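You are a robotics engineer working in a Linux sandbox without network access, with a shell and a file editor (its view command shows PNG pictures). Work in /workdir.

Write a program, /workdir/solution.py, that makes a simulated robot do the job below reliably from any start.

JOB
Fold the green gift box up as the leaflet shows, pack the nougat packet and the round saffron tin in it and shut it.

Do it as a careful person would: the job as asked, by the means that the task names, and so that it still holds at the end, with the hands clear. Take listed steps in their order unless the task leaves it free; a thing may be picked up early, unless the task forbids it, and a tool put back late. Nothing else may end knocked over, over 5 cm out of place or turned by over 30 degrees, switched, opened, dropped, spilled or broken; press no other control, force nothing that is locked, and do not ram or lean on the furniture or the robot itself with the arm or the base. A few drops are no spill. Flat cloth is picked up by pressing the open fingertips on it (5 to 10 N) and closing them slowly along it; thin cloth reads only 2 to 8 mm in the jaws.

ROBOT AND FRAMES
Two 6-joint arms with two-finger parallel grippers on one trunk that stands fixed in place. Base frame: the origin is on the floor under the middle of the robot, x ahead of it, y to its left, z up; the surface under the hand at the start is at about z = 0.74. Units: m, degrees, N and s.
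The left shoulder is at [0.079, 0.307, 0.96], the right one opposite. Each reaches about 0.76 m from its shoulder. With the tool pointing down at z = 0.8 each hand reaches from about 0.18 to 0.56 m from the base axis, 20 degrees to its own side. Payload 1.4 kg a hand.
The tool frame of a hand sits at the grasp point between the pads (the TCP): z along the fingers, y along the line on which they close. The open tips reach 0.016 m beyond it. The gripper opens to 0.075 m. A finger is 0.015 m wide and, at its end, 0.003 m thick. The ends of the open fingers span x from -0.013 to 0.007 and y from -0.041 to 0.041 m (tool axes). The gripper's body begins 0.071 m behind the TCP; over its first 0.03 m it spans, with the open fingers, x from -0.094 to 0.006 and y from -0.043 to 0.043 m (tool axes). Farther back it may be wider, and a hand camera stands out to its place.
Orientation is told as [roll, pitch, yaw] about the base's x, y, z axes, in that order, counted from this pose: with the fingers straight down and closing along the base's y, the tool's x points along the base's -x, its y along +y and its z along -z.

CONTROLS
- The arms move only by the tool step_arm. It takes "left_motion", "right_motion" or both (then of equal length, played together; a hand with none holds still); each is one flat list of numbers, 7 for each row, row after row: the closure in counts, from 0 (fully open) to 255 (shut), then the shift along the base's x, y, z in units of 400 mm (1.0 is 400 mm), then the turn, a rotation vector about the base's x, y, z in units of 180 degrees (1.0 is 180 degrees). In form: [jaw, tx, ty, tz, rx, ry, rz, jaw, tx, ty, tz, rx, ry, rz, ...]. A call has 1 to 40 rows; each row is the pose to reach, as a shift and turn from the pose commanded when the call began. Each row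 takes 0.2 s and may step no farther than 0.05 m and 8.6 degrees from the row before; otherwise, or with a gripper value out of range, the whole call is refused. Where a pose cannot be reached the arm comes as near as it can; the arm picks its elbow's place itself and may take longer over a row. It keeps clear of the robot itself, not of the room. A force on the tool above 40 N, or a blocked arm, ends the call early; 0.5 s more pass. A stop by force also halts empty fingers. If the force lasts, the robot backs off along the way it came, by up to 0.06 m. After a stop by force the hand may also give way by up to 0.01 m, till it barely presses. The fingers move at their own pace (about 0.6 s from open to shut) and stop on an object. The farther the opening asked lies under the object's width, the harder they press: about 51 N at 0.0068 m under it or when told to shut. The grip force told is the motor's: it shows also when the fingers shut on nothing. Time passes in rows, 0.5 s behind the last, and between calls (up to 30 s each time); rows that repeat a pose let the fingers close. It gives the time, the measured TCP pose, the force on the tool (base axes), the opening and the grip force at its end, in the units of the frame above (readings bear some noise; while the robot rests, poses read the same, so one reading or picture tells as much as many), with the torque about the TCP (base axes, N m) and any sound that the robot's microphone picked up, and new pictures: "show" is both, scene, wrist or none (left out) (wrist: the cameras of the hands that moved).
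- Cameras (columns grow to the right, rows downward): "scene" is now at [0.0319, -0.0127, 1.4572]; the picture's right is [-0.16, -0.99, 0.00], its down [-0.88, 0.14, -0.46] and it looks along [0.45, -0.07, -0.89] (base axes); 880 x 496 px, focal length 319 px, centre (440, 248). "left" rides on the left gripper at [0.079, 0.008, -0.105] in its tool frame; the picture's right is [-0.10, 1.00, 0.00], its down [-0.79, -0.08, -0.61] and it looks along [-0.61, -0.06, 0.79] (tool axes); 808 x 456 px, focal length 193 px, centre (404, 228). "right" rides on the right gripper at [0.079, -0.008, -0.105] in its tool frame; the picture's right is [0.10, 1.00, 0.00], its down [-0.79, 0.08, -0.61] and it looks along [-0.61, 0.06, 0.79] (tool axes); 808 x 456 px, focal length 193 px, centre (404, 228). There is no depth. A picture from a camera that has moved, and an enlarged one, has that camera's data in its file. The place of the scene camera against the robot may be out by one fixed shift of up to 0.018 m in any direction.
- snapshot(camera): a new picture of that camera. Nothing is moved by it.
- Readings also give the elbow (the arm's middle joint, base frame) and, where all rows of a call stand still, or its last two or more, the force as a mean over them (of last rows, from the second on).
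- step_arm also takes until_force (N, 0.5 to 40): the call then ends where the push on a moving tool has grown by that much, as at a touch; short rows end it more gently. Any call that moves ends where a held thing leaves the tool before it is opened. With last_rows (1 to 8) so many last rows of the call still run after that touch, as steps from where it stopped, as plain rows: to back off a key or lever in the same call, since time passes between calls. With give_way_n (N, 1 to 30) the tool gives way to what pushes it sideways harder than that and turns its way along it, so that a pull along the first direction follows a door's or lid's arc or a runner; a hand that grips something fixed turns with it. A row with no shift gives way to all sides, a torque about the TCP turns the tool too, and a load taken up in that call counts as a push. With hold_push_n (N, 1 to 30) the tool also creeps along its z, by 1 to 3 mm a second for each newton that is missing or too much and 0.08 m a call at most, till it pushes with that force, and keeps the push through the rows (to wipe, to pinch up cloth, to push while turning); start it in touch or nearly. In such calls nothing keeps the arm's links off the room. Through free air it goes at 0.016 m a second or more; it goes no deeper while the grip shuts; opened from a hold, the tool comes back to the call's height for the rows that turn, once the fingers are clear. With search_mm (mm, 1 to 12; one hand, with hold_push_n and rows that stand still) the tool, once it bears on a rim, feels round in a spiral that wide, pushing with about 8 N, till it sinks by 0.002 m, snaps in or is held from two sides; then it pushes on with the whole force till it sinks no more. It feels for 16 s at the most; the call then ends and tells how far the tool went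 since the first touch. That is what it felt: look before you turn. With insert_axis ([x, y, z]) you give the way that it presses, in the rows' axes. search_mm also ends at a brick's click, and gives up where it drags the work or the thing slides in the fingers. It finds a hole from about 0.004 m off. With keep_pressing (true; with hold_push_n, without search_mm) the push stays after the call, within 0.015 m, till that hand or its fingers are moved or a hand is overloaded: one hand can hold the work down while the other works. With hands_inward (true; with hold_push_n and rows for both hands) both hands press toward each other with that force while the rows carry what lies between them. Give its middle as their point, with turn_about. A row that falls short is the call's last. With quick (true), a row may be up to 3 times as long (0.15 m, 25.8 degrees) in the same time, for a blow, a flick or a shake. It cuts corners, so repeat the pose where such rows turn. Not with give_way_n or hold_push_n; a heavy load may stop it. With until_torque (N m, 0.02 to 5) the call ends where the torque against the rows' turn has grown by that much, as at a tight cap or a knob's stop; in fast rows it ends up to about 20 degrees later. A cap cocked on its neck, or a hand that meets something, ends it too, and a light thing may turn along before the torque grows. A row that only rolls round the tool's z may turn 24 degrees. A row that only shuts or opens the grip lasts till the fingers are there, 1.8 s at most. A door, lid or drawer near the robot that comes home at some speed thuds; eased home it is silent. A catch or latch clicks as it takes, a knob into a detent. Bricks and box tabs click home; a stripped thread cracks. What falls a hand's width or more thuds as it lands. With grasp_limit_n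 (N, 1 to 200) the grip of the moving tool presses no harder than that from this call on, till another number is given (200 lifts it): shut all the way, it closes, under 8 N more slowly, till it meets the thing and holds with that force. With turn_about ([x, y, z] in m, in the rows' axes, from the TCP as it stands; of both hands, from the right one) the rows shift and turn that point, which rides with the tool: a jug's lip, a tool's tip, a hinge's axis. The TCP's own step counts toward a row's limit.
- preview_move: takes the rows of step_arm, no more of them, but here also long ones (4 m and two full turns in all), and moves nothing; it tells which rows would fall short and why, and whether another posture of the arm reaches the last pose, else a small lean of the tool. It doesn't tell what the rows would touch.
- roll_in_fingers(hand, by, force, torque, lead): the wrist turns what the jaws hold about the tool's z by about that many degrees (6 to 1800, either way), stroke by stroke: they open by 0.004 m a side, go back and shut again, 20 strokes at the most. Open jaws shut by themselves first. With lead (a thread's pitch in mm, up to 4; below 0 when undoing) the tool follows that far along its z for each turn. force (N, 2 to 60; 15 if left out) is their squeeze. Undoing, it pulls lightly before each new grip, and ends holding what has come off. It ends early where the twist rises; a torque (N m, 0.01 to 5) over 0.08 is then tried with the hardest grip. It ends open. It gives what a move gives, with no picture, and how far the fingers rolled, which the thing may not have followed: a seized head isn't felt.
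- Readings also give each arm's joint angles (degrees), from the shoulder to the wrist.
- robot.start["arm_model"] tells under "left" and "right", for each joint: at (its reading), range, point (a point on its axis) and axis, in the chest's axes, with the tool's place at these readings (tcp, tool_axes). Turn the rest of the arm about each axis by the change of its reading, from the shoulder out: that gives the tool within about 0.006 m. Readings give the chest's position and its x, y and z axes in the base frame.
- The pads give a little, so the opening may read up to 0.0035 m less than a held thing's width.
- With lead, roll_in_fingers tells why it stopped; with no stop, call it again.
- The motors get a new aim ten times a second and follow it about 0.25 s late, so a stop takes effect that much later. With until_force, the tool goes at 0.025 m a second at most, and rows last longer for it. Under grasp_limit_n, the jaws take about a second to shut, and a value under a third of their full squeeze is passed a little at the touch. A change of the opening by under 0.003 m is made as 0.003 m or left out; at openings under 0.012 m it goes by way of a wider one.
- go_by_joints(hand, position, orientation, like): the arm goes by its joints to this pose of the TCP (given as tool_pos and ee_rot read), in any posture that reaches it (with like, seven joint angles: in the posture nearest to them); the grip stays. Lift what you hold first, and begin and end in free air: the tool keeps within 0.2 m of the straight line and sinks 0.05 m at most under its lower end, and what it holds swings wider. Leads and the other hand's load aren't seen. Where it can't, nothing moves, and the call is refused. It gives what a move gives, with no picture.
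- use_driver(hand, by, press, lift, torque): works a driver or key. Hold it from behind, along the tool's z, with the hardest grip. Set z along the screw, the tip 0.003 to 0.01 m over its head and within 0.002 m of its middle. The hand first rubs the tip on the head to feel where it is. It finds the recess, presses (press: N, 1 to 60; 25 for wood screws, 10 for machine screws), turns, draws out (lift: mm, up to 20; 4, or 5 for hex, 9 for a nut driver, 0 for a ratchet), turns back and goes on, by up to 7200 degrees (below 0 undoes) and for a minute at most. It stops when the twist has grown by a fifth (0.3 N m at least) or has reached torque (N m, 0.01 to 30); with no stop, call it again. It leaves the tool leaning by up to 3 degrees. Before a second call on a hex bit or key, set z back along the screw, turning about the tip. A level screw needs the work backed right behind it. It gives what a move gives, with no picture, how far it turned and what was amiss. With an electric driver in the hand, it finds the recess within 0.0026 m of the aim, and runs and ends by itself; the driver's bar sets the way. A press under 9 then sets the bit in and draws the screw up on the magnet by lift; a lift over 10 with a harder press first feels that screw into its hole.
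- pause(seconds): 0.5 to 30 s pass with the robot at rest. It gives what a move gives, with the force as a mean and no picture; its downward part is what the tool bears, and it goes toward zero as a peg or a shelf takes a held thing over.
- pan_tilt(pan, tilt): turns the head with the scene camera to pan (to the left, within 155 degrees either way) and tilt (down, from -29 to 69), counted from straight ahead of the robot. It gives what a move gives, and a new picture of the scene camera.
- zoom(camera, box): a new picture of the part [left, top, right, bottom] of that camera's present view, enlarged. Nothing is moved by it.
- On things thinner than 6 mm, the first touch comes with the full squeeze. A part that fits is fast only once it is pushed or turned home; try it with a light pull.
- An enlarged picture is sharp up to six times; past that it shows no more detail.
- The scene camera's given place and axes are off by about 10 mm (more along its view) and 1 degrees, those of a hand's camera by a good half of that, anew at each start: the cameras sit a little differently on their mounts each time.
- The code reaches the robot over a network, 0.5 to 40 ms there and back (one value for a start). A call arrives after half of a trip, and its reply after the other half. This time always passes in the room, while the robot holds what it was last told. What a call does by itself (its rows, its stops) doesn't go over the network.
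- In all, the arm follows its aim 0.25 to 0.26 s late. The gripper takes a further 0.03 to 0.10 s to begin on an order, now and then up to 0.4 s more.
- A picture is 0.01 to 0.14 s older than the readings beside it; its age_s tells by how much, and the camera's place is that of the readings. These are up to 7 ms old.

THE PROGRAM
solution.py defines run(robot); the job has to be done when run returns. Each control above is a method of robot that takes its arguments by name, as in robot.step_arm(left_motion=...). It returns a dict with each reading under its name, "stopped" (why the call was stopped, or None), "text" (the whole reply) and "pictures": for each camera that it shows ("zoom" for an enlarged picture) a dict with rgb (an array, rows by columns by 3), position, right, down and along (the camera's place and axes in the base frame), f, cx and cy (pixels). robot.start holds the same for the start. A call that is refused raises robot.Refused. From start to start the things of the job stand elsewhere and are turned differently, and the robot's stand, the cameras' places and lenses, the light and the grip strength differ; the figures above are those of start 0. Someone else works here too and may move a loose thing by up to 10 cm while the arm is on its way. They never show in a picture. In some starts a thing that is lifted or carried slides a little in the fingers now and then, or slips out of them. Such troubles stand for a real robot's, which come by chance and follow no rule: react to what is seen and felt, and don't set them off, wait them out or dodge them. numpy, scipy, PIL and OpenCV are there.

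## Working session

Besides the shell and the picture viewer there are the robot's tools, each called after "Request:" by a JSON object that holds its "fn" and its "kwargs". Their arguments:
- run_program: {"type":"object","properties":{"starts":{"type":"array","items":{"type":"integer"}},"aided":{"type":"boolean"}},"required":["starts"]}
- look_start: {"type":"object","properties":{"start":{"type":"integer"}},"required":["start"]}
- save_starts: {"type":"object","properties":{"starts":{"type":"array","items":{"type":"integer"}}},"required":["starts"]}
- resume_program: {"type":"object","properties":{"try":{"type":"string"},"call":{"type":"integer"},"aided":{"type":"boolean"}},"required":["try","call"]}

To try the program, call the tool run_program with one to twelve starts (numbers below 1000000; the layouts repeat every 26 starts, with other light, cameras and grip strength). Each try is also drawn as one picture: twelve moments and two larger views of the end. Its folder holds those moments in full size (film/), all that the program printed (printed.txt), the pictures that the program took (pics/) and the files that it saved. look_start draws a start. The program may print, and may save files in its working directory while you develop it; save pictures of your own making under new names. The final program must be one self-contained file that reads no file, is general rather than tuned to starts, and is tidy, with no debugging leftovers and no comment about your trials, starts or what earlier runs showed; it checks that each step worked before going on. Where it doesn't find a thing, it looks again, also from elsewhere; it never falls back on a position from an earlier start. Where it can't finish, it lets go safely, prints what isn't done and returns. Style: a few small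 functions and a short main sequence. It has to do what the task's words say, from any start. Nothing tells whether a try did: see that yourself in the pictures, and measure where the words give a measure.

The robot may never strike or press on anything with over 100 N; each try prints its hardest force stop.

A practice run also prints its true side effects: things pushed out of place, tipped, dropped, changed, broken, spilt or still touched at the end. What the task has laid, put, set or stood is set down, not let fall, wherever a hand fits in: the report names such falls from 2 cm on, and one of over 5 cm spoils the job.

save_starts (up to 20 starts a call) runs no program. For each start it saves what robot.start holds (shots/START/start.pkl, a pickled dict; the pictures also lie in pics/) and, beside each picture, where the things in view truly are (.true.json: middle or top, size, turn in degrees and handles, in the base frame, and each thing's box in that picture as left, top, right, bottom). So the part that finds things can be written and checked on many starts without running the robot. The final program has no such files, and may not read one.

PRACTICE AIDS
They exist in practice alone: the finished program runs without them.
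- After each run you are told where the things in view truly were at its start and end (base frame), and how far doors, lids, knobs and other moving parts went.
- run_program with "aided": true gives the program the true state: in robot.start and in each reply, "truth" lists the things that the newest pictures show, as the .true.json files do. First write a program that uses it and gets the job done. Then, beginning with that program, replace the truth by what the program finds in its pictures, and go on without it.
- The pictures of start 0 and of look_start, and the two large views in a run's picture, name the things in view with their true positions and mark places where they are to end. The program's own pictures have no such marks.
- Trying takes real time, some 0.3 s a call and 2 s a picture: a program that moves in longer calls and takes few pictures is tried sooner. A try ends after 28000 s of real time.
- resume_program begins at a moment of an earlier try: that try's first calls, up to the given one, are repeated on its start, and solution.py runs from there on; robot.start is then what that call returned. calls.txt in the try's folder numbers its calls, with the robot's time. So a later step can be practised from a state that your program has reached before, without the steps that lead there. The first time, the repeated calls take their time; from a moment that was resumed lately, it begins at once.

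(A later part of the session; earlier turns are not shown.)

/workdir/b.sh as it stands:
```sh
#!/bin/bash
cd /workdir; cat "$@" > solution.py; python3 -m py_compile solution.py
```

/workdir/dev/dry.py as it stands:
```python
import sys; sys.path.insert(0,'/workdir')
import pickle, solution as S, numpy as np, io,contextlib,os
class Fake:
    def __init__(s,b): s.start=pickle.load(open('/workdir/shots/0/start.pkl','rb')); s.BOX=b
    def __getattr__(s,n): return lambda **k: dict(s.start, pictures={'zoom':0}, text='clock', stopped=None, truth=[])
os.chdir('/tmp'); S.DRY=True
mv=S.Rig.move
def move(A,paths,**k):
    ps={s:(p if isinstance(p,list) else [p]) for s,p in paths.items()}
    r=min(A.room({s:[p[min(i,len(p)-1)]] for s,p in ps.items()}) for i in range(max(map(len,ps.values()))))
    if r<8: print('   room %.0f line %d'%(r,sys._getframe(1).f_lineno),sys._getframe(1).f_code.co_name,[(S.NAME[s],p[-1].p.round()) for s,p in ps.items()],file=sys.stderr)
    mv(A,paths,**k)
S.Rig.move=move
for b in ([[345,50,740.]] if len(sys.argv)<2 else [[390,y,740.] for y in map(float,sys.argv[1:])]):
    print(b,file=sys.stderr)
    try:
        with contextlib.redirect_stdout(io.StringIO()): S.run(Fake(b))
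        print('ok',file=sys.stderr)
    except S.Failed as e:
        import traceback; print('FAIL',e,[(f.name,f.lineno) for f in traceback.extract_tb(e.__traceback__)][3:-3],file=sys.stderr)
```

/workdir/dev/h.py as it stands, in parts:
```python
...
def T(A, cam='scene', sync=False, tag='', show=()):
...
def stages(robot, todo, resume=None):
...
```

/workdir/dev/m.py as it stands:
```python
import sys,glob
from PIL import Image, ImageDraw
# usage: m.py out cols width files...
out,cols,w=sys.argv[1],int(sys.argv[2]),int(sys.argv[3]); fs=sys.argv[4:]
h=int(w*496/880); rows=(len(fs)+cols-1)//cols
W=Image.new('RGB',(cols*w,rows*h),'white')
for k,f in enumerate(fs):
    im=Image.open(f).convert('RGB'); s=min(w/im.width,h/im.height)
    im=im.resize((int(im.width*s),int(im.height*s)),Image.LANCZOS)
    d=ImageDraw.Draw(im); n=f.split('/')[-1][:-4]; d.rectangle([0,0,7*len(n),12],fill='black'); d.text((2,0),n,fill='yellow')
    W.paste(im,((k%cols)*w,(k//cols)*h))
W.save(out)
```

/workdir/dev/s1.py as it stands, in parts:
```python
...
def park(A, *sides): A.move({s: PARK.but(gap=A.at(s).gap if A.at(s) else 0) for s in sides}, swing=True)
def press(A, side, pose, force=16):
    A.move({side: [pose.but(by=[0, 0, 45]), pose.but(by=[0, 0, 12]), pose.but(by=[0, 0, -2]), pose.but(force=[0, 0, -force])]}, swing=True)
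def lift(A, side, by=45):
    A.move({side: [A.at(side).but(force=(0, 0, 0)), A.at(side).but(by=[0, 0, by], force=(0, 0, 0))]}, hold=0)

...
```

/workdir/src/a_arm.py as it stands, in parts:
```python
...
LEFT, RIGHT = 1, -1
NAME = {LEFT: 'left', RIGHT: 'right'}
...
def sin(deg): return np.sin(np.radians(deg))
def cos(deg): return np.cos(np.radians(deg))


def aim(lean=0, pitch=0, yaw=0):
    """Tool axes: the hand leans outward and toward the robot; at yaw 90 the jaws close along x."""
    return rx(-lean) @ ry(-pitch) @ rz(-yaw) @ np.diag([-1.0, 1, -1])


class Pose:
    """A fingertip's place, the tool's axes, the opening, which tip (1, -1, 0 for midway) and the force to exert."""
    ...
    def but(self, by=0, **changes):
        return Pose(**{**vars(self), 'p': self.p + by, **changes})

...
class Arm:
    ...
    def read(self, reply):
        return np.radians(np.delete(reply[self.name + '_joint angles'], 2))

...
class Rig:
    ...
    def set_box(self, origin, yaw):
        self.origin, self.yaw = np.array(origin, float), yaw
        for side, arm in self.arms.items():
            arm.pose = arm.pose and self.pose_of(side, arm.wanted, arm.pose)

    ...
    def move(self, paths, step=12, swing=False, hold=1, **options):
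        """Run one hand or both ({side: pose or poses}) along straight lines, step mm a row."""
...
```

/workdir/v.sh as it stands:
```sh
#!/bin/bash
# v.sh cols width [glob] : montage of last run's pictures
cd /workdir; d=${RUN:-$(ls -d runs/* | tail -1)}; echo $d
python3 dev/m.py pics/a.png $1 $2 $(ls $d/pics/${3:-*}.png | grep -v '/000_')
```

Request:
{"fn": "resume_program", "kwargs": {"try": "033_start0", "call": 13, "aided": true}}

```text
start 0: the program ran to its end; ended at 111 s after 43 calls; force stops 0; side effects: none; picture: runs/038_start0/film.png
truly, at the start (base frame, m): green gift box middle [0.345, 0.05, 0.741], turned -90.0 degrees; nougat packet middle [0.385, -0.315, 0.756], turned -75.0 degrees; green gift box inside top [0.349, 0.05, 0.743], turned -90.0 degrees; round saffron tin middle [0.296, -0.338, 0.756], turned -75.0 degrees; sweets board middle [0.339, -0.327, 0.744], turned -75.0 degrees; green gift box left inner wall middle [0.345, 0.238, 0.741], turned to 0.0 degrees (shut 90.0, open 0.0); green gift box left wall top middle [0.345, 0.206, 0.741], turned to 0.0 degrees (shut 90.0, open 0.0); green gift box right inner wall middle [0.345, -0.138, 0.741], turned to 0.0 degrees (shut 90.0, open 0.0); green gift box left outer wall middle [0.345, 0.173, 0.741], turned to -0.0 degrees (shut 90.0, open 0.0); green gift box right wall top middle [0.345, -0.106, 0.741], turned to 0.0 degrees (shut 90.0, open 0.0); green gift box left front ear middle [0.26, 0.165, 0.741], turned to -0.0 degrees (shut 90.0, open 0.0); green gift box right outer wall middle [0.345, -0.073, 0.741], turned to -0.0 degrees (shut 90.0, open 0.0); green gift box left back ear middle [0.43, 0.165, 0.741], turned to 0.0 degrees (shut 90.0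, open 0.0); green gift box right back ear middle [0.43, -0.065, 0.741], turned to 0.0 degrees (shut 90.0, open 0.0); green gift box right front ear middle [0.26, -0.065, 0.741], turned to -0.0 degrees (shut 90.0, open 0.0); green gift box right lid wing middle [0.516, -0.054, 0.741], turned to 0.0 degrees (shut 90.0, open 0.0)
truly, at the end (base frame, m): green gift box middle [0.383, 0.13, 0.741], turned -93.0 degrees; nougat packet middle [0.385, -0.315, 0.756], turned -75.0 degrees; green gift box inside top [0.387, 0.129, 0.743], turned -93.0 degrees; round saffron tin middle [0.296, -0.338, 0.756], turned -75.0 degrees; green gift box left inner wall middle [0.393, 0.317, 0.742], turned to -0.0 degrees (shut 90.0, open 0.0); green gift box left wall top middle [0.391, 0.285, 0.742], turned to -0.0 degrees (shut 90.0, open 0.0); green gift box right inner wall middle [0.374, -0.058, 0.742], turned to -0.0 degrees (shut 90.0, open 0.0); green gift box right wall top middle [0.375, -0.026, 0.742], turned to -0.0 degrees (shut 90.0, open 0.0); green gift box right back ear middle [0.462, 0.011, 0.742], turned to 0.0 degrees (shut 90.0, open 0.0); green gift box right outer wall middle [0.377, 0.007, 0.742], turned to 0.0 degrees (shut 90.0, open 0.0); green gift box left outer wall middle [0.389, 0.252, 0.742], turned to 0.0 degrees (shut 90.0, open 0.0); green gift box left front ear middle [0.304, 0.249, 0.742], turned to 0.0 degrees (shut 90.0, open 0.0); green gift box right lid wing middle [0.549, 0.017, 0.742], turned to 0.0 degrees (shut 90.0, open 0.0); green gift box right front ear middle [0.293, 0.019, 0.742], turned to 0.0 degrees (shut 90.0, open 0.0); green gift box left back ear middle [0.473, 0.24, 0.742], turned to 0.0 degrees (shut 90.0, open 0.0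); green gift box back wall middle [0.469, 0.125, 0.741], turned to -0.0 degrees (shut 90.0, open 0.0)
truly, parts that move: green gift box left inner wall turns from 90 (shut) to 0 (open) degrees: 0 at the start, 0 to 0 on the way, -0 at the end; green gift box left wall top turns from 90 (shut) to 0 (open) degrees: 0 at the start, 0 to 0 on the way, -0 at the end; green gift box right inner wall turns from 90 (shut) to 0 (open) degrees: 0 at the start, 0 to 0 on the way, -0 at the end; green gift box left outer wall turns from 90 (shut) to 0 (open) degrees: -0 at the start, -0 to -0 on the way, 0 at the end; green gift box right wall top turns from 90 (shut) to 0 (open) degrees: 0 at the start, 0 to 0 on the way, -0 at the end; green gift box left front ear turns from 90 (shut) to 0 (open) degrees: -0 at the start, -0 to -0 on the way, 0 at the end; green gift box right outer wall turns from 90 (shut) to 0 (open) degrees: -0 at the start, -0 to -0 on the way, 0 at the end; green gift box left back ear turns from 90 (shut) to 0 (open) degrees: 0 at the start, 0 to 0.1 on the way, 0 at the end
T16  box [0. 0. 1.] 0.0 tilt 0 | l[-2. -0. -0.] w70 r[-4.  2.  2.] w0
T20  box [0. 0. 1.] 0.0 tilt 0 | l[  1. -11.  -5.] w0 r[-5.  1.  2.] w0
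T22  box [0. 0. 1.] 0.0 tilt 0 | l[-1.  2. -6.] w0 r[-4.  2.  2.] w0
== backpry ends at call 22
T26  box [0. 0. 1.] 0.0 tilt 0 | l[1. 1. 2.] w0 r[-4.  2.  2.] w0
T28  box [0. 0. 1.] 0.0 tilt 0 | l[-7.  0. -9.] w0 r[-4.  2.  2.] w0
T32  box [0. 0. 1.] 0.0 tilt 0 | l[-0. -0. -4.] w30 r[-4.  2.  2.] w0
T35  box [0. 0. 1.] 0.0 tilt 0 | l[ 1. -0.  1.] w30 r[0. 1. 1.] w0
== backear ends at call 35
T37  box [3. 0. 1.] 0.0 tilt 0 | l[-6.  3. -2.] w0 r[-0.  1.  1.] w0
T39  box [0. 0. 1.] 0.0 tilt 0 right lid wing@[ 172. -104.    2.] | l[-6.  4. -2.] w0 r[-0.  0.  4.] w60
[171.  109.2  59. ]
T41  box [0. 0. 1.] 0.0 tilt 0 | l[-6.  4. -2.] w0 r[1. 0. 3.] w0
T43  box [0. 0. 1.] 0.0 tilt 0 | l[-6.  4. -2.] w0 r[ 0.  0. -4.] w0
T45  box [0. 0. 1.] 0.0 tilt 0 | l[-6.  4. -2.] w0 r[-3.  3. -9.] w0
T47  box [0. 0. 1.] 0.0 tilt 0 | l[-1. -3. -2.] w0 r[ -4.   2. -10.] w0
T49  box [0. 0. 1.] 0.0 tilt 0 | l[-2. -3. -2.] w0 r[ -6.   7. -17.] w0
T51  box [0. 0. 1.] 0.0 tilt 0 | l[-2. -3. -2.] w0 r[ -7.  10. -21.] w0
T53  box [0. 0. 1.] 0.0 tilt 0 right lid wing@[ 172. -104.    2.] | l[-1. -3. -2.] w0 r[ 1. -1. -1.] w0
T56  box [0. 0. 1.] 0.0 tilt 0 | l[-2. -3. -2.] w0 r[ 0.  0. -4.] w50
== back ends at call 56
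```

```bash
cd /workdir; cat > dev/x1.py <<'EOF'

def Z(A, s, tag):
    r = A.robot.zoom(camera=NAME[s], box=[350, 170, 460, 232])
    e = [t['now'] for t in r['truth'] if t['name'].endswith(NAME[s] + ' back ear')]
    print(tag, A.tip(s).round(1), A.at(s).p.round(1), e, np.round(A.reply[NAME[s] + '_ft_force'], 1))

def test(A, s=LEFT):
    x = 80
    tip = Pose([x, 157, 0], aim())
    A.move({s: [tip.but(by=[0, 0, 40]), tip.but(by=[0, 0, 10])]}, swing=True, hold=0)
    edge = tip.but(p=[x, 146, 0])
    def at(a, F=2.5):
        d, n = np.array([0, cos(a), sin(a)]), np.array([0, -sin(a), cos(a)])
        return Pose([x, 90, 1.5] + 56 * d - 1.5 * n, aim(-min(a, 24)), force=-F * d)
    for p in [tip.but(by=[0, 0, -3]), tip.but(force=[0, 0, -3]), edge.but(force=[0, -2.5, -3]), edge.but(force=[0, -4, -3]), edge.but(force=[0, -3, -2])] + [at(a) for a in range(0, 25, 4)]:
        A.move({s: p}, step=4, hold=0); Z(A, s, p.force)

def pre(A, s=LEFT):
    park(A, s); press(A, -s, Pose([0, 45, 3], aim(20, 15, 60))); T(A, sync=True)

def run(robot):
    stages(robot, [pre, test], ('033_start0', 'slide'))
EOF
./b.sh src/a_arm.py src/b_card.py dev/h.py dev/s1.py dev/x1.py
```

```text
(no output)
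```

Request:
{"fn": "resume_program", "kwargs": {"try": "033_start0", "call": 13, "aided": true}}

```text
start 0: the program ran to its end; ended at 51 s after 28 calls; force stops 0; side effects: gift box is still touched; picture: runs/039_start0/film.png
truly, at the start (base frame, m): green gift box middle [0.345, 0.05, 0.741], turned -90.0 degrees; nougat packet middle [0.385, -0.315, 0.756], turned -75.0 degrees; green gift box inside top [0.349, 0.05, 0.743], turned -90.0 degrees; round saffron tin middle [0.296, -0.338, 0.756], turned -75.0 degrees; sweets board middle [0.339, -0.327, 0.744], turned -75.0 degrees; green gift box left inner wall middle [0.345, 0.238, 0.741], turned to 0.0 degrees (shut 90.0, open 0.0); green gift box left wall top middle [0.345, 0.206, 0.741], turned to 0.0 degrees (shut 90.0, open 0.0); green gift box right inner wall middle [0.345, -0.138, 0.741], turned to 0.0 degrees (shut 90.0, open 0.0); green gift box left outer wall middle [0.345, 0.173, 0.741], turned to -0.0 degrees (shut 90.0, open 0.0); green gift box right wall top middle [0.345, -0.106, 0.741], turned to 0.0 degrees (shut 90.0, open 0.0); green gift box left front ear middle [0.26, 0.165, 0.741], turned to -0.0 degrees (shut 90.0, open 0.0); green gift box right outer wall middle [0.345, -0.073, 0.741], turned to -0.0 degrees (shut 90.0, open 0.0); green gift box left back ear middle [0.43, 0.165, 0.741], turned to 0.0 degrees (shut 90.0, open 0.0); green gift box right back ear middle [0.43, -0.065, 0.741], turned to 0.0 degrees (shut 90.0, open 0.0); green gift box right front ear middle [0.26, -0.065, 0.741], turned to -0.0 degrees (shut 90.0, open 0.0); green gift box right lid wing middle [0.516, -0.054, 0.741], turned to 0.0 degrees (shut 90.0, open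 0.0)
truly, at the end (base frame, m): green gift box middle [0.38, 0.13, 0.741], turned -93.0 degrees; nougat packet middle [0.385, -0.315, 0.756], turned -75.0 degrees; green gift box inside top [0.384, 0.13, 0.743], turned -93.0 degrees; green gift box left back ear middle [0.47, 0.241, 0.742], turned to -0.0 degrees (shut 90.0, open 0.0); green gift box right outer wall middle [0.374, 0.007, 0.742], turned to 0.0 degrees (shut 90.0, open 0.0); green gift box left outer wall middle [0.386, 0.253, 0.742], turned to 0.0 degrees (shut 90.0, open 0.0); green gift box left lid wing middle [0.556, 0.225, 0.742], turned to 0.0 degrees (shut 90.0, open 0.0); green gift box left wall top middle [0.387, 0.285, 0.742], turned to -0.0 degrees (shut 90.0, open 0.0); green gift box front wall middle [0.295, 0.134, 0.742], turned to 0.0 degrees (shut 90.0, open 0.0); green gift box back wall middle [0.466, 0.126, 0.742], turned to 0.0 degrees (shut 90.0, open 0.0); green gift box right front ear middle [0.29, 0.019, 0.742], turned to 0.0 degrees (shut 90.0, open 0.0); green gift box right wall top middle [0.373, -0.026, 0.742], turned to -0.0 degrees (shut 90.0, open 0.0); green gift box left inner wall middle [0.389, 0.318, 0.742], turned to -0.0 degrees (shut 90.0, open 0.0); green gift box right back ear middle [0.459, 0.011, 0.742], turned to 0.0 degrees (shut 90.0, open 0.0); green gift box right inner wall middle [0.371, -0.058, 0.742], turned to -0.0 degrees (shut 90.0, open 0.0); green gift box lid middle [0.55, 0.122, 0.742], turned to -0.0 degrees (shut 90.0, open 0.0)
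truly, parts that move: green gift box left inner wall turns from 90 (shut) to 0 (open) degrees: 0 at the start, 0 to 0 on the way, -0 at the end; green gift box left wall top turns from 90 (shut) to 0 (open) degrees: 0 at the start, 0 to 0 on the way, -0 at the end; green gift box right inner wall turns from 90 (shut) to 0 (open) degrees: 0 at the start, 0 to 0 on the way, -0 at the end; green gift box left outer wall turns from 90 (shut) to 0 (open) degrees: -0 at the start, -0 to -0 on the way, 0 at the end; green gift box right wall top turns from 90 (shut) to 0 (open) degrees: 0 at the start, 0 to 0 on the way, -0 at the end; green gift box left front ear turns from 90 (shut) to 0 (open) degrees: -0 at the start, -0 to -0 on the way, 0 at the end; green gift box right outer wall turns from 90 (shut) to 0 (open) degrees: -0 at the start, -0 to -0 on the way, 0 at the end; green gift box left back ear turns from 90 (shut) to 0 (open) degrees: 0 at the start, 0 to 4.8 on the way, -0 at the end
T16  box [0. 0. 1.] 0.0 tilt 0 | l[-2. -0. -1.] w70 r[-5.  1. -0.] w0
== pre ends at call 16
[0. 0. 0.] [ 80.5 155.4  -0.4] [ 80. 157.  -3.] [0.0] [-0.5 -0.1  0.9]
[ 0.  0. -3.] [ 80.5 156.1   0.4] [ 80. 157.   0.] [0.0] [-1.3  0.1 -0.1]
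[ 0.  -2.5 -3. ] [ 79.  142.3  -0.3] [ 80. 146.   0.] [-0.0] [3.3 1.8 1.5]
[ 0. -4. -3.] [ 79.  142.2  -0.3] [ 80. 146.   0.] [-0.0] [-0.4  3.   0.9]
[ 0. -3. -2.] [ 79.  142.2  -0.3] [ 80. 146.   0.] [-0.0] [ 2.2  2.  -0.4]
[-0.  -2.5 -0. ] [ 79.2 142.5   0.1] [ 80. 146.   0.] [0.0] [ 1.   2.  -1.1]
[-0.  -2.5 -0.2] [ 79.5 142.8   2.4] [ 80.  146.    3.9] [2.2] [-1.9  1.7 -0.5]
[-0.  -2.5 -0.3] [ 79.5 142.6   5. ] [ 80.  145.7   7.8] [4.8] [-0.3  2.2 -2.2]
[-0.  -2.4 -0.5] [ 79.5 141.2  10.7] [ 80.  145.1  11.7] [2.5] [-2.8  1.4  0.6]
[-0.  -2.4 -0.7] [ 80.5 130.1  13.4] [ 80.  144.2  15.5] [-0.0] [-3.5  0.5  0.8]
[-0.  -2.3 -0.9] [ 79.6 129.3  15.6] [ 80.  143.1  19.2] [-0.0] [-3.9  1.   0.2]
[-0.  -2.3 -1. ] [ 79.2 126.7  19.1] [ 80.  141.8  22.9] [-0.0] [-4.4  1.7  0.7]
== test ends at call 41
```

```bash
cd /workdir; ./v.sh 4 400 '*zoom'
```

```text
runs/039_start0
```

View /workdir/pics/a.png

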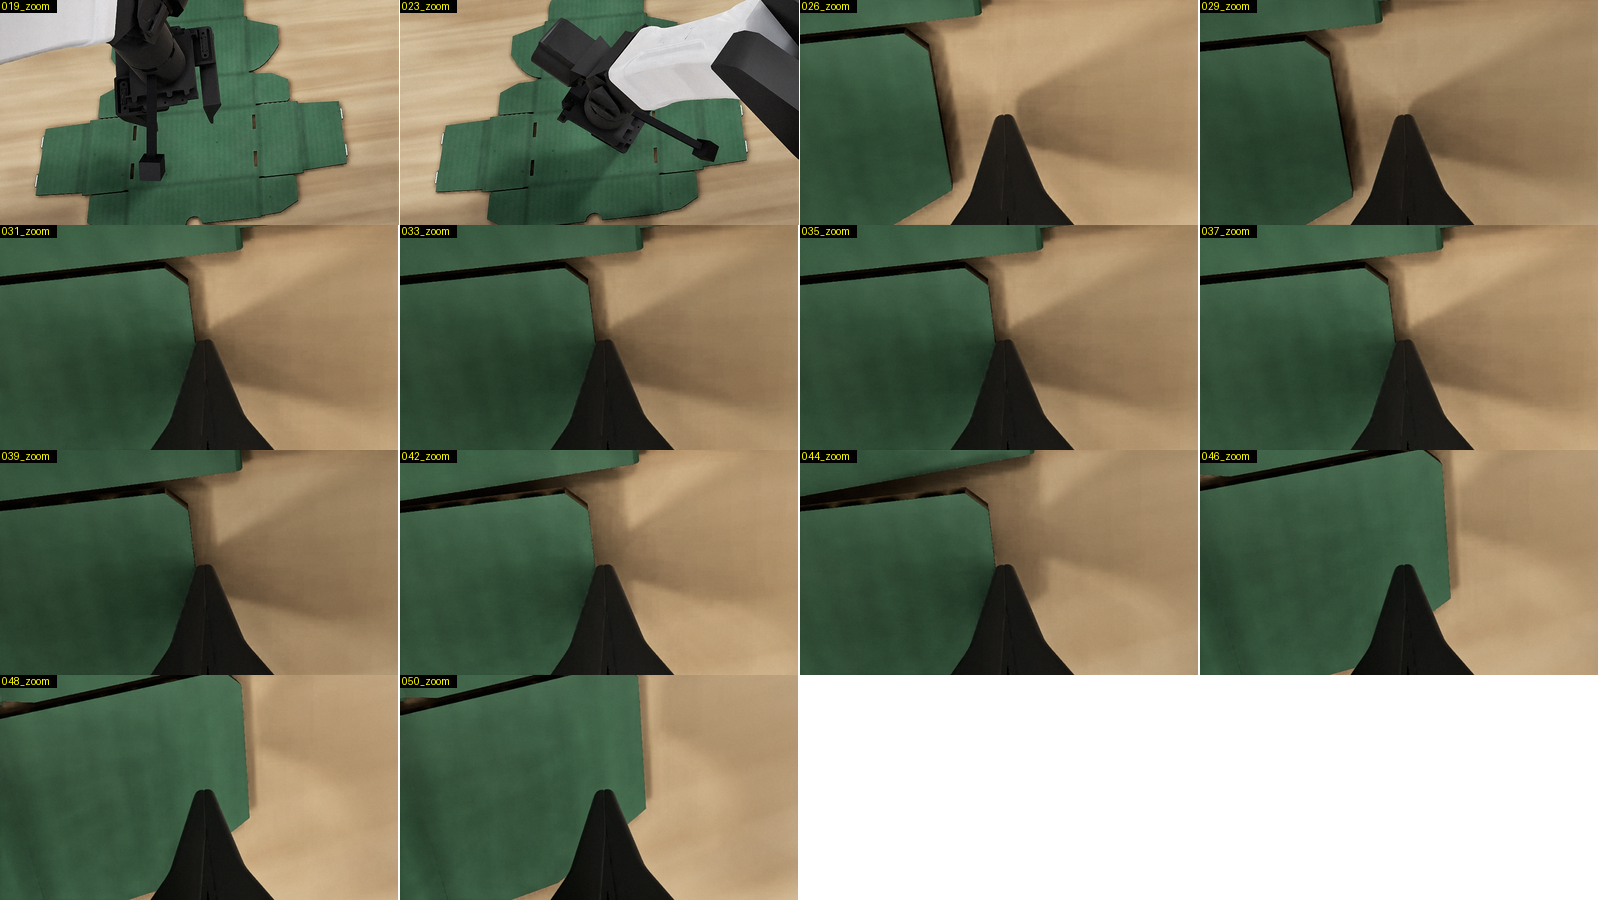

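```bash
cd /workdir; python3 - <<'EOF'
s=open('dev/x1.py').read()
s=s.replace("    print(tag, A.tip(s)","    print([(t['name'][15:], t.get('now', t.get('tilt')), round(t['centre'][2]*1000-740), [round(h[2]*1000-740) for h in t.get('handles', [])]) for t in r['truth'] if 'centre' in t])\n    print(tag, A.tip(s)")
s=s.replace("r = A.robot.zoom(camera=NAME[s], box=[350, 170, 460, 232])","r = A.robot.zoom(camera=NAME[s], box=[250, 100, 560, 275])")
s=s.replace("range(0, 25, 4)","range(0, 17, 4)").replace("A.move({s: p}, step=4, hold=0); Z(A, s, p.force)","A.move({s: p}, step=4, hold=0); p.p[2] > 5 and Z(A, s, p.force)")
open('dev/x1.py','w').write(s)
EOF
./b.sh src/a_arm.py src/b_card.py dev/h.py dev/s1.py dev/x1.py
```

```text
(no output)
```

Request:
{"fn": "resume_program", "kwargs": {"try": "033_start0", "call": 13, "aided": true}}

```text
start 0: the program ran to its end; ended at 49 s after 17 calls; force stops 0; side effects: gift box is still touched; picture: runs/040_start0/film.png
truly, at the start (base frame, m): green gift box middle [0.345, 0.05, 0.741], turned -90.0 degrees; nougat packet middle [0.385, -0.315, 0.756], turned -75.0 degrees; green gift box inside top [0.349, 0.05, 0.743], turned -90.0 degrees; round saffron tin middle [0.296, -0.338, 0.756], turned -75.0 degrees; sweets board middle [0.339, -0.327, 0.744], turned -75.0 degrees; green gift box left inner wall middle [0.345, 0.238, 0.741], turned to 0.0 degrees (shut 90.0, open 0.0); green gift box left wall top middle [0.345, 0.206, 0.741], turned to 0.0 degrees (shut 90.0, open 0.0); green gift box right inner wall middle [0.345, -0.138, 0.741], turned to 0.0 degrees (shut 90.0, open 0.0); green gift box left outer wall middle [0.345, 0.173, 0.741], turned to -0.0 degrees (shut 90.0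, open 0.0); green gift box right wall top middle [0.345, -0.106, 0.741], turned to 0.0 degrees (shut 90.0, open 0.0); green gift box left front ear middle [0.26, 0.165, 0.741], turned to -0.0 degrees (shut 90.0, open 0.0); green gift box right outer wall middle [0.345, -0.073, 0.741], turned to -0.0 degrees (shut 90.0, open 0.0); green gift box left back ear middle [0.43, 0.165, 0.741], turned to 0.0 degrees (shut 90.0, open 0.0); green gift box right back ear middle [0.43, -0.065, 0.741], turned to 0.0 degrees (shut 90.0, open 0.0); green gift box right front ear middle [0.26, -0.065, 0.741], turned to -0.0 degrees (shut 90.0, open 0.0); green gift box right lid wing middle [0.516, -0.054, 0.741], turned to 0.0 degrees (shut 90.0, open 0.0)
truly, at the end (base frame, m): green gift box middle [0.38, 0.13, 0.741], turned -93.0 degrees; nougat packet middle [0.385, -0.315, 0.756], turned -75.0 degrees; green gift box inside top [0.384, 0.13, 0.743], turned -93.0 degrees; green gift box left back ear middle [0.47, 0.241, 0.742], turned to -0.0 degrees (shut 90.0, open 0.0); green gift box right outer wall middle [0.374, 0.007, 0.742], turned to 0.0 degrees (shut 90.0, open 0.0); green gift box left outer wall middle [0.386, 0.253, 0.742], turned to 0.0 degrees (shut 90.0, open 0.0); green gift box left wall top middle [0.387, 0.285, 0.742], turned to -0.0 degrees (shut 90.0, open 0.0); green gift box left lid wing middle [0.556, 0.225, 0.742], turned to 0.0 degrees (shut 90.0, open 0.0); green gift box front wall middle [0.295, 0.134, 0.742], turned to 0.0 degrees (shut 90.0, open 0.0); green gift box back wall middle [0.466, 0.126, 0.742], turned to 0.0 degrees (shut 90.0, open 0.0); green gift box right front ear middle [0.29, 0.019, 0.742], turned to 0.0 degrees (shut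 90.0, open 0.0); green gift box left inner wall middle [0.389, 0.318, 0.742], turned to -0.0 degrees (shut 90.0, open 0.0); green gift box right wall top middle [0.373, -0.026, 0.742], turned to -0.0 degrees (shut 90.0, open 0.0); green gift box right back ear middle [0.459, 0.011, 0.742], turned to 0.0 degrees (shut 90.0, open 0.0); green gift box right inner wall middle [0.371, -0.058, 0.742], turned to -0.0 degrees (shut 90.0, open 0.0); green gift box lid middle [0.55, 0.122, 0.742], turned to -0.0 degrees (shut 90.0, open 0.0)
truly, parts that move: green gift box left inner wall turns from 90 (shut) to 0 (open) degrees: 0 at the start, 0 to 0 on the way, -0 at the end; green gift box left wall top turns from 90 (shut) to 0 (open) degrees: 0 at the start, 0 to 0 on the way, -0 at the end; green gift box right inner wall turns from 90 (shut) to 0 (open) degrees: 0 at the start, 0 to 0 on the way, -0 at the end; green gift box left outer wall turns from 90 (shut) to 0 (open) degrees: -0 at the start, -0 to -0 on the way, 0 at the end; green gift box right wall top turns from 90 (shut) to 0 (open) degrees: 0 at the start, 0 to 0 on the way, -0 at the end; green gift box left front ear turns from 90 (shut) to 0 (open) degrees: -0 at the start, -0 to -0 on the way, 0 at the end; green gift box right outer wall turns from 90 (shut) to 0 (open) degrees: -0 at the start, -0 to -0 on the way, 0 at the end; green gift box left back ear turns from 90 (shut) to 0 (open) degrees: 0 at the start, 0 to 0 on the way, -0 at the end
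T16  box [0. 0. 1.] 0.0 tilt 0 | l[-2. -0. -1.] w70 r[-5.  1. -0.] w0
== pre ends at call 16
[('', 0, 1, []), ('', 0, 16, []), ('in', 0, 16, []), ('left back ear', -0.0, 2, [1]), ('right outer wall', 0.0, 2, []), ('left outer wall', 0.0, 2, []), ('left wall top', -0.0, 2, []), ('left lid wing', 0.0, 2, [2]), ('front wall', 0.0, 2, []), ('left inner wall', -0.0, 2, [2]), ('back wall', 0.0, 2, []), ('right front ear', 0.0, 2, [2]), ('right wall top', -0.0, 2, []), ('right back ear', 0.0, 2, [2]), ('right inner wall', -0.0, 2, [2])]
[-0.  -2.5 -0.3] [ 77.5 131.5   4.7] [ 80.  145.7   7.8] [-0.0] [-0.9  0.4 -1. ]
[('', 0, 1, []), ('', 0, 16, []), ('in', 0, 16, []), ('left back ear', -0.0, 2, [2]), ('right outer wall', 0.0, 2, []), ('left outer wall', 0.0, 2, []), ('left wall top', -0.0, 2, []), ('left lid wing', 0.0, 2, [2]), ('front wall', 0.0, 2, []), ('back wall', 0.0, 2, []), ('right front ear', 0.0, 2, [2]), ('left inner wall', -0.0, 2, [2]), ('right wall top', -0.0, 2, []), ('right back ear', 0.0, 2, [2]), ('right inner wall', -0.0, 2, [2])]
[-0.  -2.4 -0.5] [ 79.9 130.9  10.3] [ 80.  145.1  11.7] [-0.0] [-3.3  1.1  1.4]
[('', 0, 1, []), ('', 0, 16, []), ('in', 0, 16, []), ('left back ear', -0.0, 2, [2]), ('right outer wall', 0.0, 2, []), ('left outer wall', 0.0, 2, []), ('left wall top', -0.0, 2, []), ('left lid wing', 0.0, 2, [2]), ('front wall', 0.0, 2, []), ('back wall', 0.0, 2, []), ('right front ear', 0.0, 2, [2]), ('left inner wall', -0.0, 2, [2]), ('right wall top', -0.0, 2, []), ('right back ear', 0.0, 2, [2]), ('right inner wall', -0.0, 2, [2])]
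[-0.  -2.4 -0.7] [ 80.3 129.7  13.2] [ 80.  144.2  15.5] [-0.0] [-4.4  1.5  1.3]
== test ends at call 30
```

```bash
cd /workdir; cat > dev/x1.py <<'EOF'

def trial(A, s, x, lean, gap, F, step, down=3, top=18):
    tip = Pose([x, 156, 0], aim(lean, 0), gap, 1 if gap else 0)
    A.move({s: [tip.but(by=[0, 0, 25]), tip.but(by=[0, 0, 8])]}, swing=True, hold=0)
    edge = tip.but(p=[x, 145, 0])
    def at(a):
        d = np.array([0, cos(a), sin(a)])
        return tip.but(p=[x, 90, 0] + 55 * d, force=-F * d)
    A.move({s: [tip.but(by=[0, 0, -3]), tip.but(force=[0, 0, -down]), edge.but(force=[0, -2.5, -down]), edge.but(force=[0, -F - 1, -down])]}, step=4)
    p1 = A.tip(s)
    A.move({s: [edge.but(force=[0, -F, -2]), at(0)] + [at(a) for a in range(step, top + 1, step)]}, step=20, hold=0)
    r = A.robot.snapshot(camera=NAME[s]); e = [t['now'] for t in r['truth'] if t['name'].endswith(NAME[s] + ' back ear')]
    print(lean, gap, F, step, p1[1:].round(1), A.tip(s)[1:].round(1), e)
    A.move({s: [A.at(s).but(by=[0, 10, 4], force=(0, 0, 0)), tip.but(by=[0, 5, 25])]}, hold=0)

def test(A, s=LEFT):
    for lean, gap in [(0, 0), (8, 0), (7, 60), (14, 60), (22, 60)]:
        for F, step in ((1.5, 3), (3, 3), (5, 3), (3, 9)):
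            trial(A, s, 80, lean, gap, F, step)
    T(A)

def pre(A, s=LEFT):
    park(A, s); press(A, -s, Pose([0, 45, 3], aim(20, 15, 60))); T(A, sync=True)

def run(robot):
    stages(robot, [pre, test], ('033_start0', 'slide'))
EOF
./b.sh src/a_arm.py src/b_card.py dev/h.py dev/s1.py dev/x1.py
```

```text
(no output)
```

Request:
{"fn": "resume_program", "kwargs": {"try": "033_start0", "call": 13, "aided": true}}

```text
start 0: the program ran to its end; ended at 173 s after 104 calls; force stops 0; side effects: gift box is still touched; picture: runs/041_start0/film.png
truly, at the start (base frame, m): green gift box middle [0.345, 0.05, 0.741], turned -90.0 degrees; nougat packet middle [0.385, -0.315, 0.756], turned -75.0 degrees; green gift box inside top [0.349, 0.05, 0.743], turned -90.0 degrees; round saffron tin middle [0.296, -0.338, 0.756], turned -75.0 degrees; sweets board middle [0.339, -0.327, 0.744], turned -75.0 degrees; green gift box left inner wall middle [0.345, 0.238, 0.741], turned to 0.0 degrees (shut 90.0, open 0.0); green gift box left wall top middle [0.345, 0.206, 0.741], turned to 0.0 degrees (shut 90.0, open 0.0); green gift box right inner wall middle [0.345, -0.138, 0.741], turned to 0.0 degrees (shut 90.0, open 0.0); green gift box left outer wall middle [0.345, 0.173, 0.741], turned to -0.0 degrees (shut 90.0, open 0.0); green gift box right wall top middle [0.345, -0.106, 0.741], turned to 0.0 degrees (shut 90.0, open 0.0); green gift box left front ear middle [0.26, 0.165, 0.741], turned to -0.0 degrees (shut 90.0, open 0.0); green gift box right outer wall middle [0.345, -0.073, 0.741], turned to -0.0 degrees (shut 90.0, open 0.0); green gift box left back ear middle [0.43, 0.165, 0.741], turned to 0.0 degrees (shut 90.0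, open 0.0); green gift box right back ear middle [0.43, -0.065, 0.741], turned to 0.0 degrees (shut 90.0, open 0.0); green gift box right front ear middle [0.26, -0.065, 0.741], turned to -0.0 degrees (shut 90.0, open 0.0); green gift box right lid wing middle [0.516, -0.054, 0.741], turned to 0.0 degrees (shut 90.0, open 0.0)
truly, at the end (base frame, m): green gift box middle [0.381, 0.127, 0.741], turned -94.0 degrees; green gift box inside top [0.385, 0.127, 0.743], turned -94.0 degrees; green gift box left back ear middle [0.473, 0.236, 0.742], turned to 0.8 degrees (shut 90.0, open 0.0); green gift box right outer wall middle [0.373, 0.004, 0.742], turned to 0.0 degrees (shut 90.0, open 0.0); green gift box left outer wall middle [0.389, 0.25, 0.742], turned to 0.0 degrees (shut 90.0, open 0.0); green gift box left wall top middle [0.391, 0.283, 0.742], turned to -0.0 degrees (shut 90.0, open 0.0); green gift box front wall middle [0.295, 0.133, 0.742], turned to 0.0 degrees (shut 90.0, open 0.0); green gift box left inner wall middle [0.393, 0.315, 0.742], turned to -0.0 degrees (shut 90.0, open 0.0); green gift box back wall middle [0.467, 0.121, 0.741], turned to 0.0 degrees (shut 90.0, open 0.0); green gift box right front ear middle [0.289, 0.018, 0.742], turned to 0.0 degrees (shut 90.0, open 0.0); green gift box right wall top middle [0.37, -0.028, 0.742], turned to -0.0 degrees (shut 90.0, open 0.0); green gift box left lid wing middle [0.558, 0.219, 0.742], turned to 0.0 degrees (shut 90.0, open 0.0); green gift box right back ear middle [0.458, 0.007, 0.742], turned to 0.0 degrees (shut 90.0, open 0.0); green gift box right inner wall middle [0.368, -0.061, 0.742], turned to -0.0 degrees (shut 90.0, open 0.0); green gift box left front ear middle [0.304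, 0.247, 0.742], turned to 0.0 degrees (shut 90.0, open 0.0); green gift box lid middle [0.551, 0.116, 0.741], turned to -0.0 degrees (shut 90.0, open 0.0)
truly, parts that move: green gift box left inner wall turns from 90 (shut) to 0 (open) degrees: 0 at the start, 0 to 0 on the way, -0 at the end; green gift box left wall top turns from 90 (shut) to 0 (open) degrees: 0 at the start, 0 to 0 on the way, -0 at the end; green gift box right inner wall turns from 90 (shut) to 0 (open) degrees: 0 at the start, 0 to 0 on the way, -0 at the end; green gift box left outer wall turns from 90 (shut) to 0 (open) degrees: -0 at the start, -0 to -0 on the way, 0 at the end; green gift box right wall top turns from 90 (shut) to 0 (open) degrees: 0 at the start, 0 to 0 on the way, -0 at the end; green gift box left front ear turns from 90 (shut) to 0 (open) degrees: -0 at the start, -0 to -0 on the way, 0 at the end; green gift box right outer wall turns from 90 (shut) to 0 (open) degrees: -0 at the start, -0 to -0 on the way, 0 at the end; green gift box left back ear turns from 90 (shut) to 0 (open) degrees: 0 at the start, 0 to 11.1 on the way, 0.8 at the end
T16  box [0. 0. 1.] 0.0 tilt 0 | l[-2. -0. -0.] w70 r[-5.  1. -1.] w0
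== pre ends at call 16
0 0 1.5 3 [142.3   0.1] [140.5   9.4] [0.0]
0 0 3 3 [130.5   1.1] [130.6   9. ] [0.0]
0 0 5 3 [141.1  -0.8] [140.6   7.5] [7.9]
0 0 3 9 [141.7  -0. ] [132.2  10.5] [-0.0]
8 0 1.5 3 [141.5  -1.5] [135.6  11.3] [0.1]
8 0 3 3 [141.2  -1.2] [140.3   8.7] [10.9]
8 0 5 3 [121.8   1.2] [116.    9.8] [0.0]
8 0 3 9 [140.9  -1.7] [140.4   9.4] [11.1]
7 60 1.5 3 [140.7   0.6] [140.1  10.4] [-0.0]
7 60 3 3 [140.3  -0.5] [133.3   8.2] [1.3]
7 60 5 3 [139.2  -0.2] [139.5   6.7] [8.2]
7 60 3 9 [140.4   0.5] [133.9   9.7] [-0.0]
14 60 1.5 3 [144.4  -1.2] [135.9  10.3] [0.5]
14 60 3 3 [138.9  -1.7] [139.    8.3] [10.2]
14 60 5 3 [138.6  -1.5] [138.2   7.2] [8.3]
14 60 3 9 [139.2  -1.8] [138.5   9.5] [10.8]
22 60 1.5 3 [143.6  -0.9] [136.2  10.9] [-0.0]
22 60 3 3 [138.2  -0.9] [129.8  10.5] [0.5]
22 60 5 3 [136.   -0.7] [135.6   9.5] [10.8]
22 60 3 9 [136.7  -0.8] [133.   10.3] [0.8]
T117  box [ 1. -3.  1.] -1.0 tilt 0 | l[-4. -4. -5.] w60 r[-5.  3. -0.] w0
== test ends at call 117
```

```bash
cd /workdir; cat > dev/x1.py <<'EOF'

def ang(A, s, name):
    r = A.robot.snapshot(camera=NAME[s])
    return [round(t['handles'][0][2] * 1000 - 741) for t in r['truth'] if t['name'].endswith(NAME[s] + ' ' + name)], A.tip(s)[1:].round().tolist()

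def trial(A, s, name, x, y, lean, F, end, pitch=12, top=20):
    z = 5 * sin(pitch)
    tip = Pose([x, y + 12, z], aim(lean, pitch), 60, 1)
    A.move({s: [tip.but(by=[0, 0, 30]), tip.but(by=[0, 0, 8])]}, swing=True, hold=0)
    edge = tip.but(p=[x, y + 1, z])
    A.move({s: [tip.but(by=[0, 0, -3]), tip.but(force=[0, 0, -3]), edge.but(force=[0, -2.5, -3]), edge.but(force=[0, -F - 1, -3])]}, step=4)
    o = [A.tip(s)[1].round()]
    up = edge.but(by=[0, -3, top], force=[0, -F, 0])
    A.move({s: [edge.but(force=[0, -F, -1]), up]}, step=4, hold=0); o.append(ang(A, s, name))
    flat = up.but(axes=aim(end, pitch), gap=40, force=[0, -F, -1])
    A.move({s: flat}, hold=0); o.append(ang(A, s, name))
    A.move({s: flat.but(by=[0, -12, -8], force=(0, 0, 0))}, step=5, hold=0); o.append(ang(A, s, name))
    print(name, lean, F, end, *o)
    A.move({s: [A.at(s).but(by=[0, 30, 0]), A.at(s).but(by=[0, 30, 25])]}, hold=0)

def test(A, s=LEFT):
    for name, x, y, pitch in [('inner wall', 0, 218.5, 12), ('lid wing', 184, 133, 25), ('back ear', 80, 144, 12)]:
        for lean, F, end in [(12, 5, 55), (20, 5, 60), (12, 7, 60)]:
            try: trial(A, s, name, x, y, lean, F, end, pitch)
            except Failed as e: print(e)
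        T(A, sync=True)

def pre(A, s=LEFT):
    park(A, s); press(A, -s, Pose([0, 45, 3], aim(20, 15, 60)), 20); T(A, sync=True)

def run(robot):
    stages(robot, [pre, test], ('033_start0', 'slide'))
EOF
./b.sh src/a_arm.py src/b_card.py dev/h.py dev/s1.py dev/x1.py; python3 dev/dry.py
```

```text
[345, 50, 740.0]
ok
```

Request:
{"fn": "resume_program", "kwargs": {"try": "033_start0", "call": 13, "aided": true}}

```text
start 0: the program ran to its end; ended at 154 s after 87 calls; force stops 0; side effects: gift box is still touched; picture: runs/042_start0/film.png
truly, at the start (base frame, m): green gift box middle [0.345, 0.05, 0.741], turned -90.0 degrees; nougat packet middle [0.385, -0.315, 0.756], turned -75.0 degrees; green gift box inside top [0.349, 0.05, 0.743], turned -90.0 degrees; round saffron tin middle [0.296, -0.338, 0.756], turned -75.0 degrees; sweets board middle [0.339, -0.327, 0.744], turned -75.0 degrees; green gift box left inner wall middle [0.345, 0.238, 0.741], turned to 0.0 degrees (shut 90.0, open 0.0); green gift box left wall top middle [0.345, 0.206, 0.741], turned to 0.0 degrees (shut 90.0, open 0.0); green gift box right inner wall middle [0.345, -0.138, 0.741], turned to 0.0 degrees (shut 90.0, open 0.0); green gift box left outer wall middle [0.345, 0.173, 0.741], turned to -0.0 degrees (shut 90.0, open 0.0); green gift box right wall top middle [0.345, -0.106, 0.741], turned to 0.0 degrees (shut 90.0, open 0.0); green gift box left front ear middle [0.26, 0.165, 0.741], turned to -0.0 degrees (shut 90.0, open 0.0); green gift box right outer wall middle [0.345, -0.073, 0.741], turned to -0.0 degrees (shut 90.0, open 0.0); green gift box left back ear middle [0.43, 0.165, 0.741], turned to 0.0 degrees (shut 90.0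, open 0.0); green gift box right back ear middle [0.43, -0.065, 0.741], turned to 0.0 degrees (shut 90.0, open 0.0); green gift box right front ear middle [0.26, -0.065, 0.741], turned to -0.0 degrees (shut 90.0, open 0.0); green gift box right lid wing middle [0.516, -0.054, 0.741], turned to 0.0 degrees (shut 90.0, open 0.0)
truly, at the end (base frame, m): green gift box middle [0.383, 0.122, 0.741], turned -97.0 degrees; green gift box inside top [0.387, 0.121, 0.743], turned -97.0 degrees; round saffron tin middle [0.296, -0.338, 0.756], turned -75.0 degrees; green gift box left back ear middle [0.481, 0.224, 0.751], turned to 21.8 degrees (shut 90.0, open 0.0); green gift box right outer wall middle [0.368, 0.0, 0.742], turned to 0.0 degrees (shut 90.0, open 0.0); green gift box left wall top middle [0.402, 0.276, 0.742], turned to 0.8 degrees (shut 90.0, open 0.0); green gift box front wall middle [0.298, 0.132, 0.742], turned to 0.0 degrees (shut 90.0, open 0.0); green gift box left inner wall middle [0.406, 0.308, 0.742], turned to 0.9 degrees (shut 90.0, open 0.0); green gift box left outer wall middle [0.398, 0.244, 0.742], turned to 0.0 degrees (shut 90.0, open 0.0); green gift box back wall middle [0.468, 0.111, 0.741], turned to -0.0 degrees (shut 90.0, open 0.0); green gift box right front ear middle [0.285, 0.018, 0.742], turned to 0.0 degrees (shut 90.0, open 0.0); green gift box right wall top middle [0.364, -0.033, 0.742], turned to -0.0 degrees (shut 90.0, open 0.0); green gift box right back ear middle [0.453, -0.003, 0.742], turned to 0.0 degrees (shut 90.0, open 0.0); green gift box left lid wing middle [0.566, 0.204, 0.742], turned to 0.0 degrees (shut 90.0, open 0.0); green gift box right inner wall middle [0.36, -0.065, 0.742], turned to -0.0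 degrees (shut 90.0, open 0.0); green gift box left front ear middle [0.313, 0.246, 0.742], turned to 0.0 degrees (shut 90.0, open 0.0)
truly, parts that move: green gift box left inner wall turns from 90 (shut) to 0 (open) degrees: 0 at the start, 0 to 4.3 on the way, 0.9 at the end; green gift box left wall top turns from 90 (shut) to 0 (open) degrees: 0 at the start, 0 to 4.8 on the way, 0.8 at the end; green gift box right inner wall turns from 90 (shut) to 0 (open) degrees: 0 at the start, 0 to 0 on the way, -0 at the end; green gift box left outer wall turns from 90 (shut) to 0 (open) degrees: -0 at the start, -0 to 8.2 on the way, 0 at the end; green gift box right wall top turns from 90 (shut) to 0 (open) degrees: 0 at the start, 0 to 0 on the way, -0 at the end; green gift box left front ear turns from 90 (shut) to 0 (open) degrees: -0 at the start, -0 to -0 on the way, 0 at the end; green gift box right outer wall turns from 90 (shut) to 0 (open) degrees: -0 at the start, -0 to -0 on the way, 0 at the end; green gift box left back ear turns from 90 (shut) to 0 (open) degrees: 0 at the start, 0 to 34.6 on the way, 21.8 at the end
T16  box [0. 0. 1.] 0.0 tilt 0 | l[-2. -0. -1.] w70 r[-6.  2. -2.] w0
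== pre ends at call 16
inner wall 12 5 55 213.0 ([18], [212.0, 18.0]) ([1], [204.0, 20.0]) ([1], [201.0, 11.0])
inner wall 20 5 60 212.0 ([20], [211.0, 19.0]) ([20], [207.0, 17.0]) ([15], [203.0, 11.0])
inner wall 12 7 60 211.0 ([20], [209.0, 19.0]) ([25], [200.0, 21.0]) ([17], [198.0, 10.0])
T44  box [ 0. -3.  1.] 0.0 tilt 0 | l[-3. -2. -5.] w40 r[-6.  4. -2.] w0
lid wing 12 5 55 126.0 ([13], [126.0, 15.0]) ([1], [112.0, 21.0]) ([1], [115.0, 14.0])
lid wing 20 5 60 121.0 ([1], [107.0, 17.0]) ([1], [114.0, 17.0]) ([1], [115.0, 14.0])
lid wing 12 7 60 115.0 ([0], [92.0, 15.0]) ([0], [104.0, 18.0]) ([0], [112.0, 15.0])
T72  box [ 3. -4.  1.] -3.0 tilt 0 | l[ -4.  -0. -10.] w40 r[-6.  7. -2.] w0
back ear 12 5 55 139.0 ([14], [138.0, 16.0]) ([3], [126.0, 25.0]) ([3], [125.0, 15.0])
back ear 20 5 60 137.0 ([16], [135.0, 16.0]) ([18], [131.0, 16.0]) ([13], [128.0, 9.0])
back ear 12 7 60 134.0 ([25], [127.0, 19.0]) ([26], [122.0, 21.0]) ([17], [123.0, 9.0])
T100  LBE=22 box [ 0. -1.  1.] -1.0 tilt 0 | l[-3. -0. -5.] w40 r[-6.  8. -2.] w0
== test ends at call 100
```

```bash
cd /workdir; cat > dev/x1.py <<'EOF'

def ang(A, s, name, sync=False):
    r = A.robot.snapshot(camera=NAME[s])
    for t in r['truth']:
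        if sync and t['name'] == 'green gift box': A.set_box([t['centre'][0] * 1000, t['centre'][1] * 1000, 740], t['yaw'] + 90)
    return [round(t['handles'][0][2] * 1000 - 741) for t in r['truth'] if t['name'].endswith(NAME[s] + ' ' + name)][0]

def trial(A, s, name, x, y, lean, F, end, pitch=12, top=20):
    z = 5 * sin(pitch)
    tip = Pose([x, y + 12, z], aim(lean, pitch), 50, 1)
    A.move({s: [tip.but(by=[0, 0, 30]), tip.but(by=[0, 0, 8])]}, swing=True, hold=0); ang(A, s, name, True)
    edge = tip.but(p=[x, y + 1, z])
    A.move({s: [tip.but(by=[0, 0, -3]), tip.but(force=[0, 0, -3]), edge.but(force=[0, -2.5, -3]), edge.but(force=[0, -F, -3])]}, step=4)
    o = [round(A.tip(s)[1] - y)]
    up = edge.but(by=[0, -3, top], force=[0, -F, 0])
    A.move({s: [edge.but(force=[0, -F, -1]), up]}, step=4, hold=0); o.append((ang(A, s, name), round(A.tip(s)[2])))
    flat = up.but(axes=aim(end, pitch), gap=40, force=[0, -F, -1])
    A.move({s: flat}, hold=0); o.append((ang(A, s, name), round(A.tip(s)[1] - y)))
    A.move({s: flat.but(by=[0, -12, -8], force=(0, 0, 0))}, step=5, hold=0); o.append(ang(A, s, name))
    print(NAME[s][0], pitch, lean, F, *o)
    A.move({s: [A.at(s).but(by=[0, 30, 0]), A.at(s).but(by=[0, 30, 25])]}, hold=0)

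def test(A):
  for s in (RIGHT, LEFT):
    park(A, s); press(A, -s, Pose([0, 45, 3], aim(20, 15, 60)), 22)
    for pitch in (3, 25):
        for lean in (15, 25, 35):
            for F in (5, 7):
                try: trial(A, s, 'inner wall', 0, 218.5, lean, F, 60, pitch)
                except Failed as e: print(e)
    T(A, sync=True); lift(A, -s)

def run(robot):
    stages(robot, [test], ('033_start0', 'slide'))
EOF
./b.sh src/a_arm.py src/b_card.py dev/h.py dev/s1.py dev/x1.py
```

```text
(no output)
```

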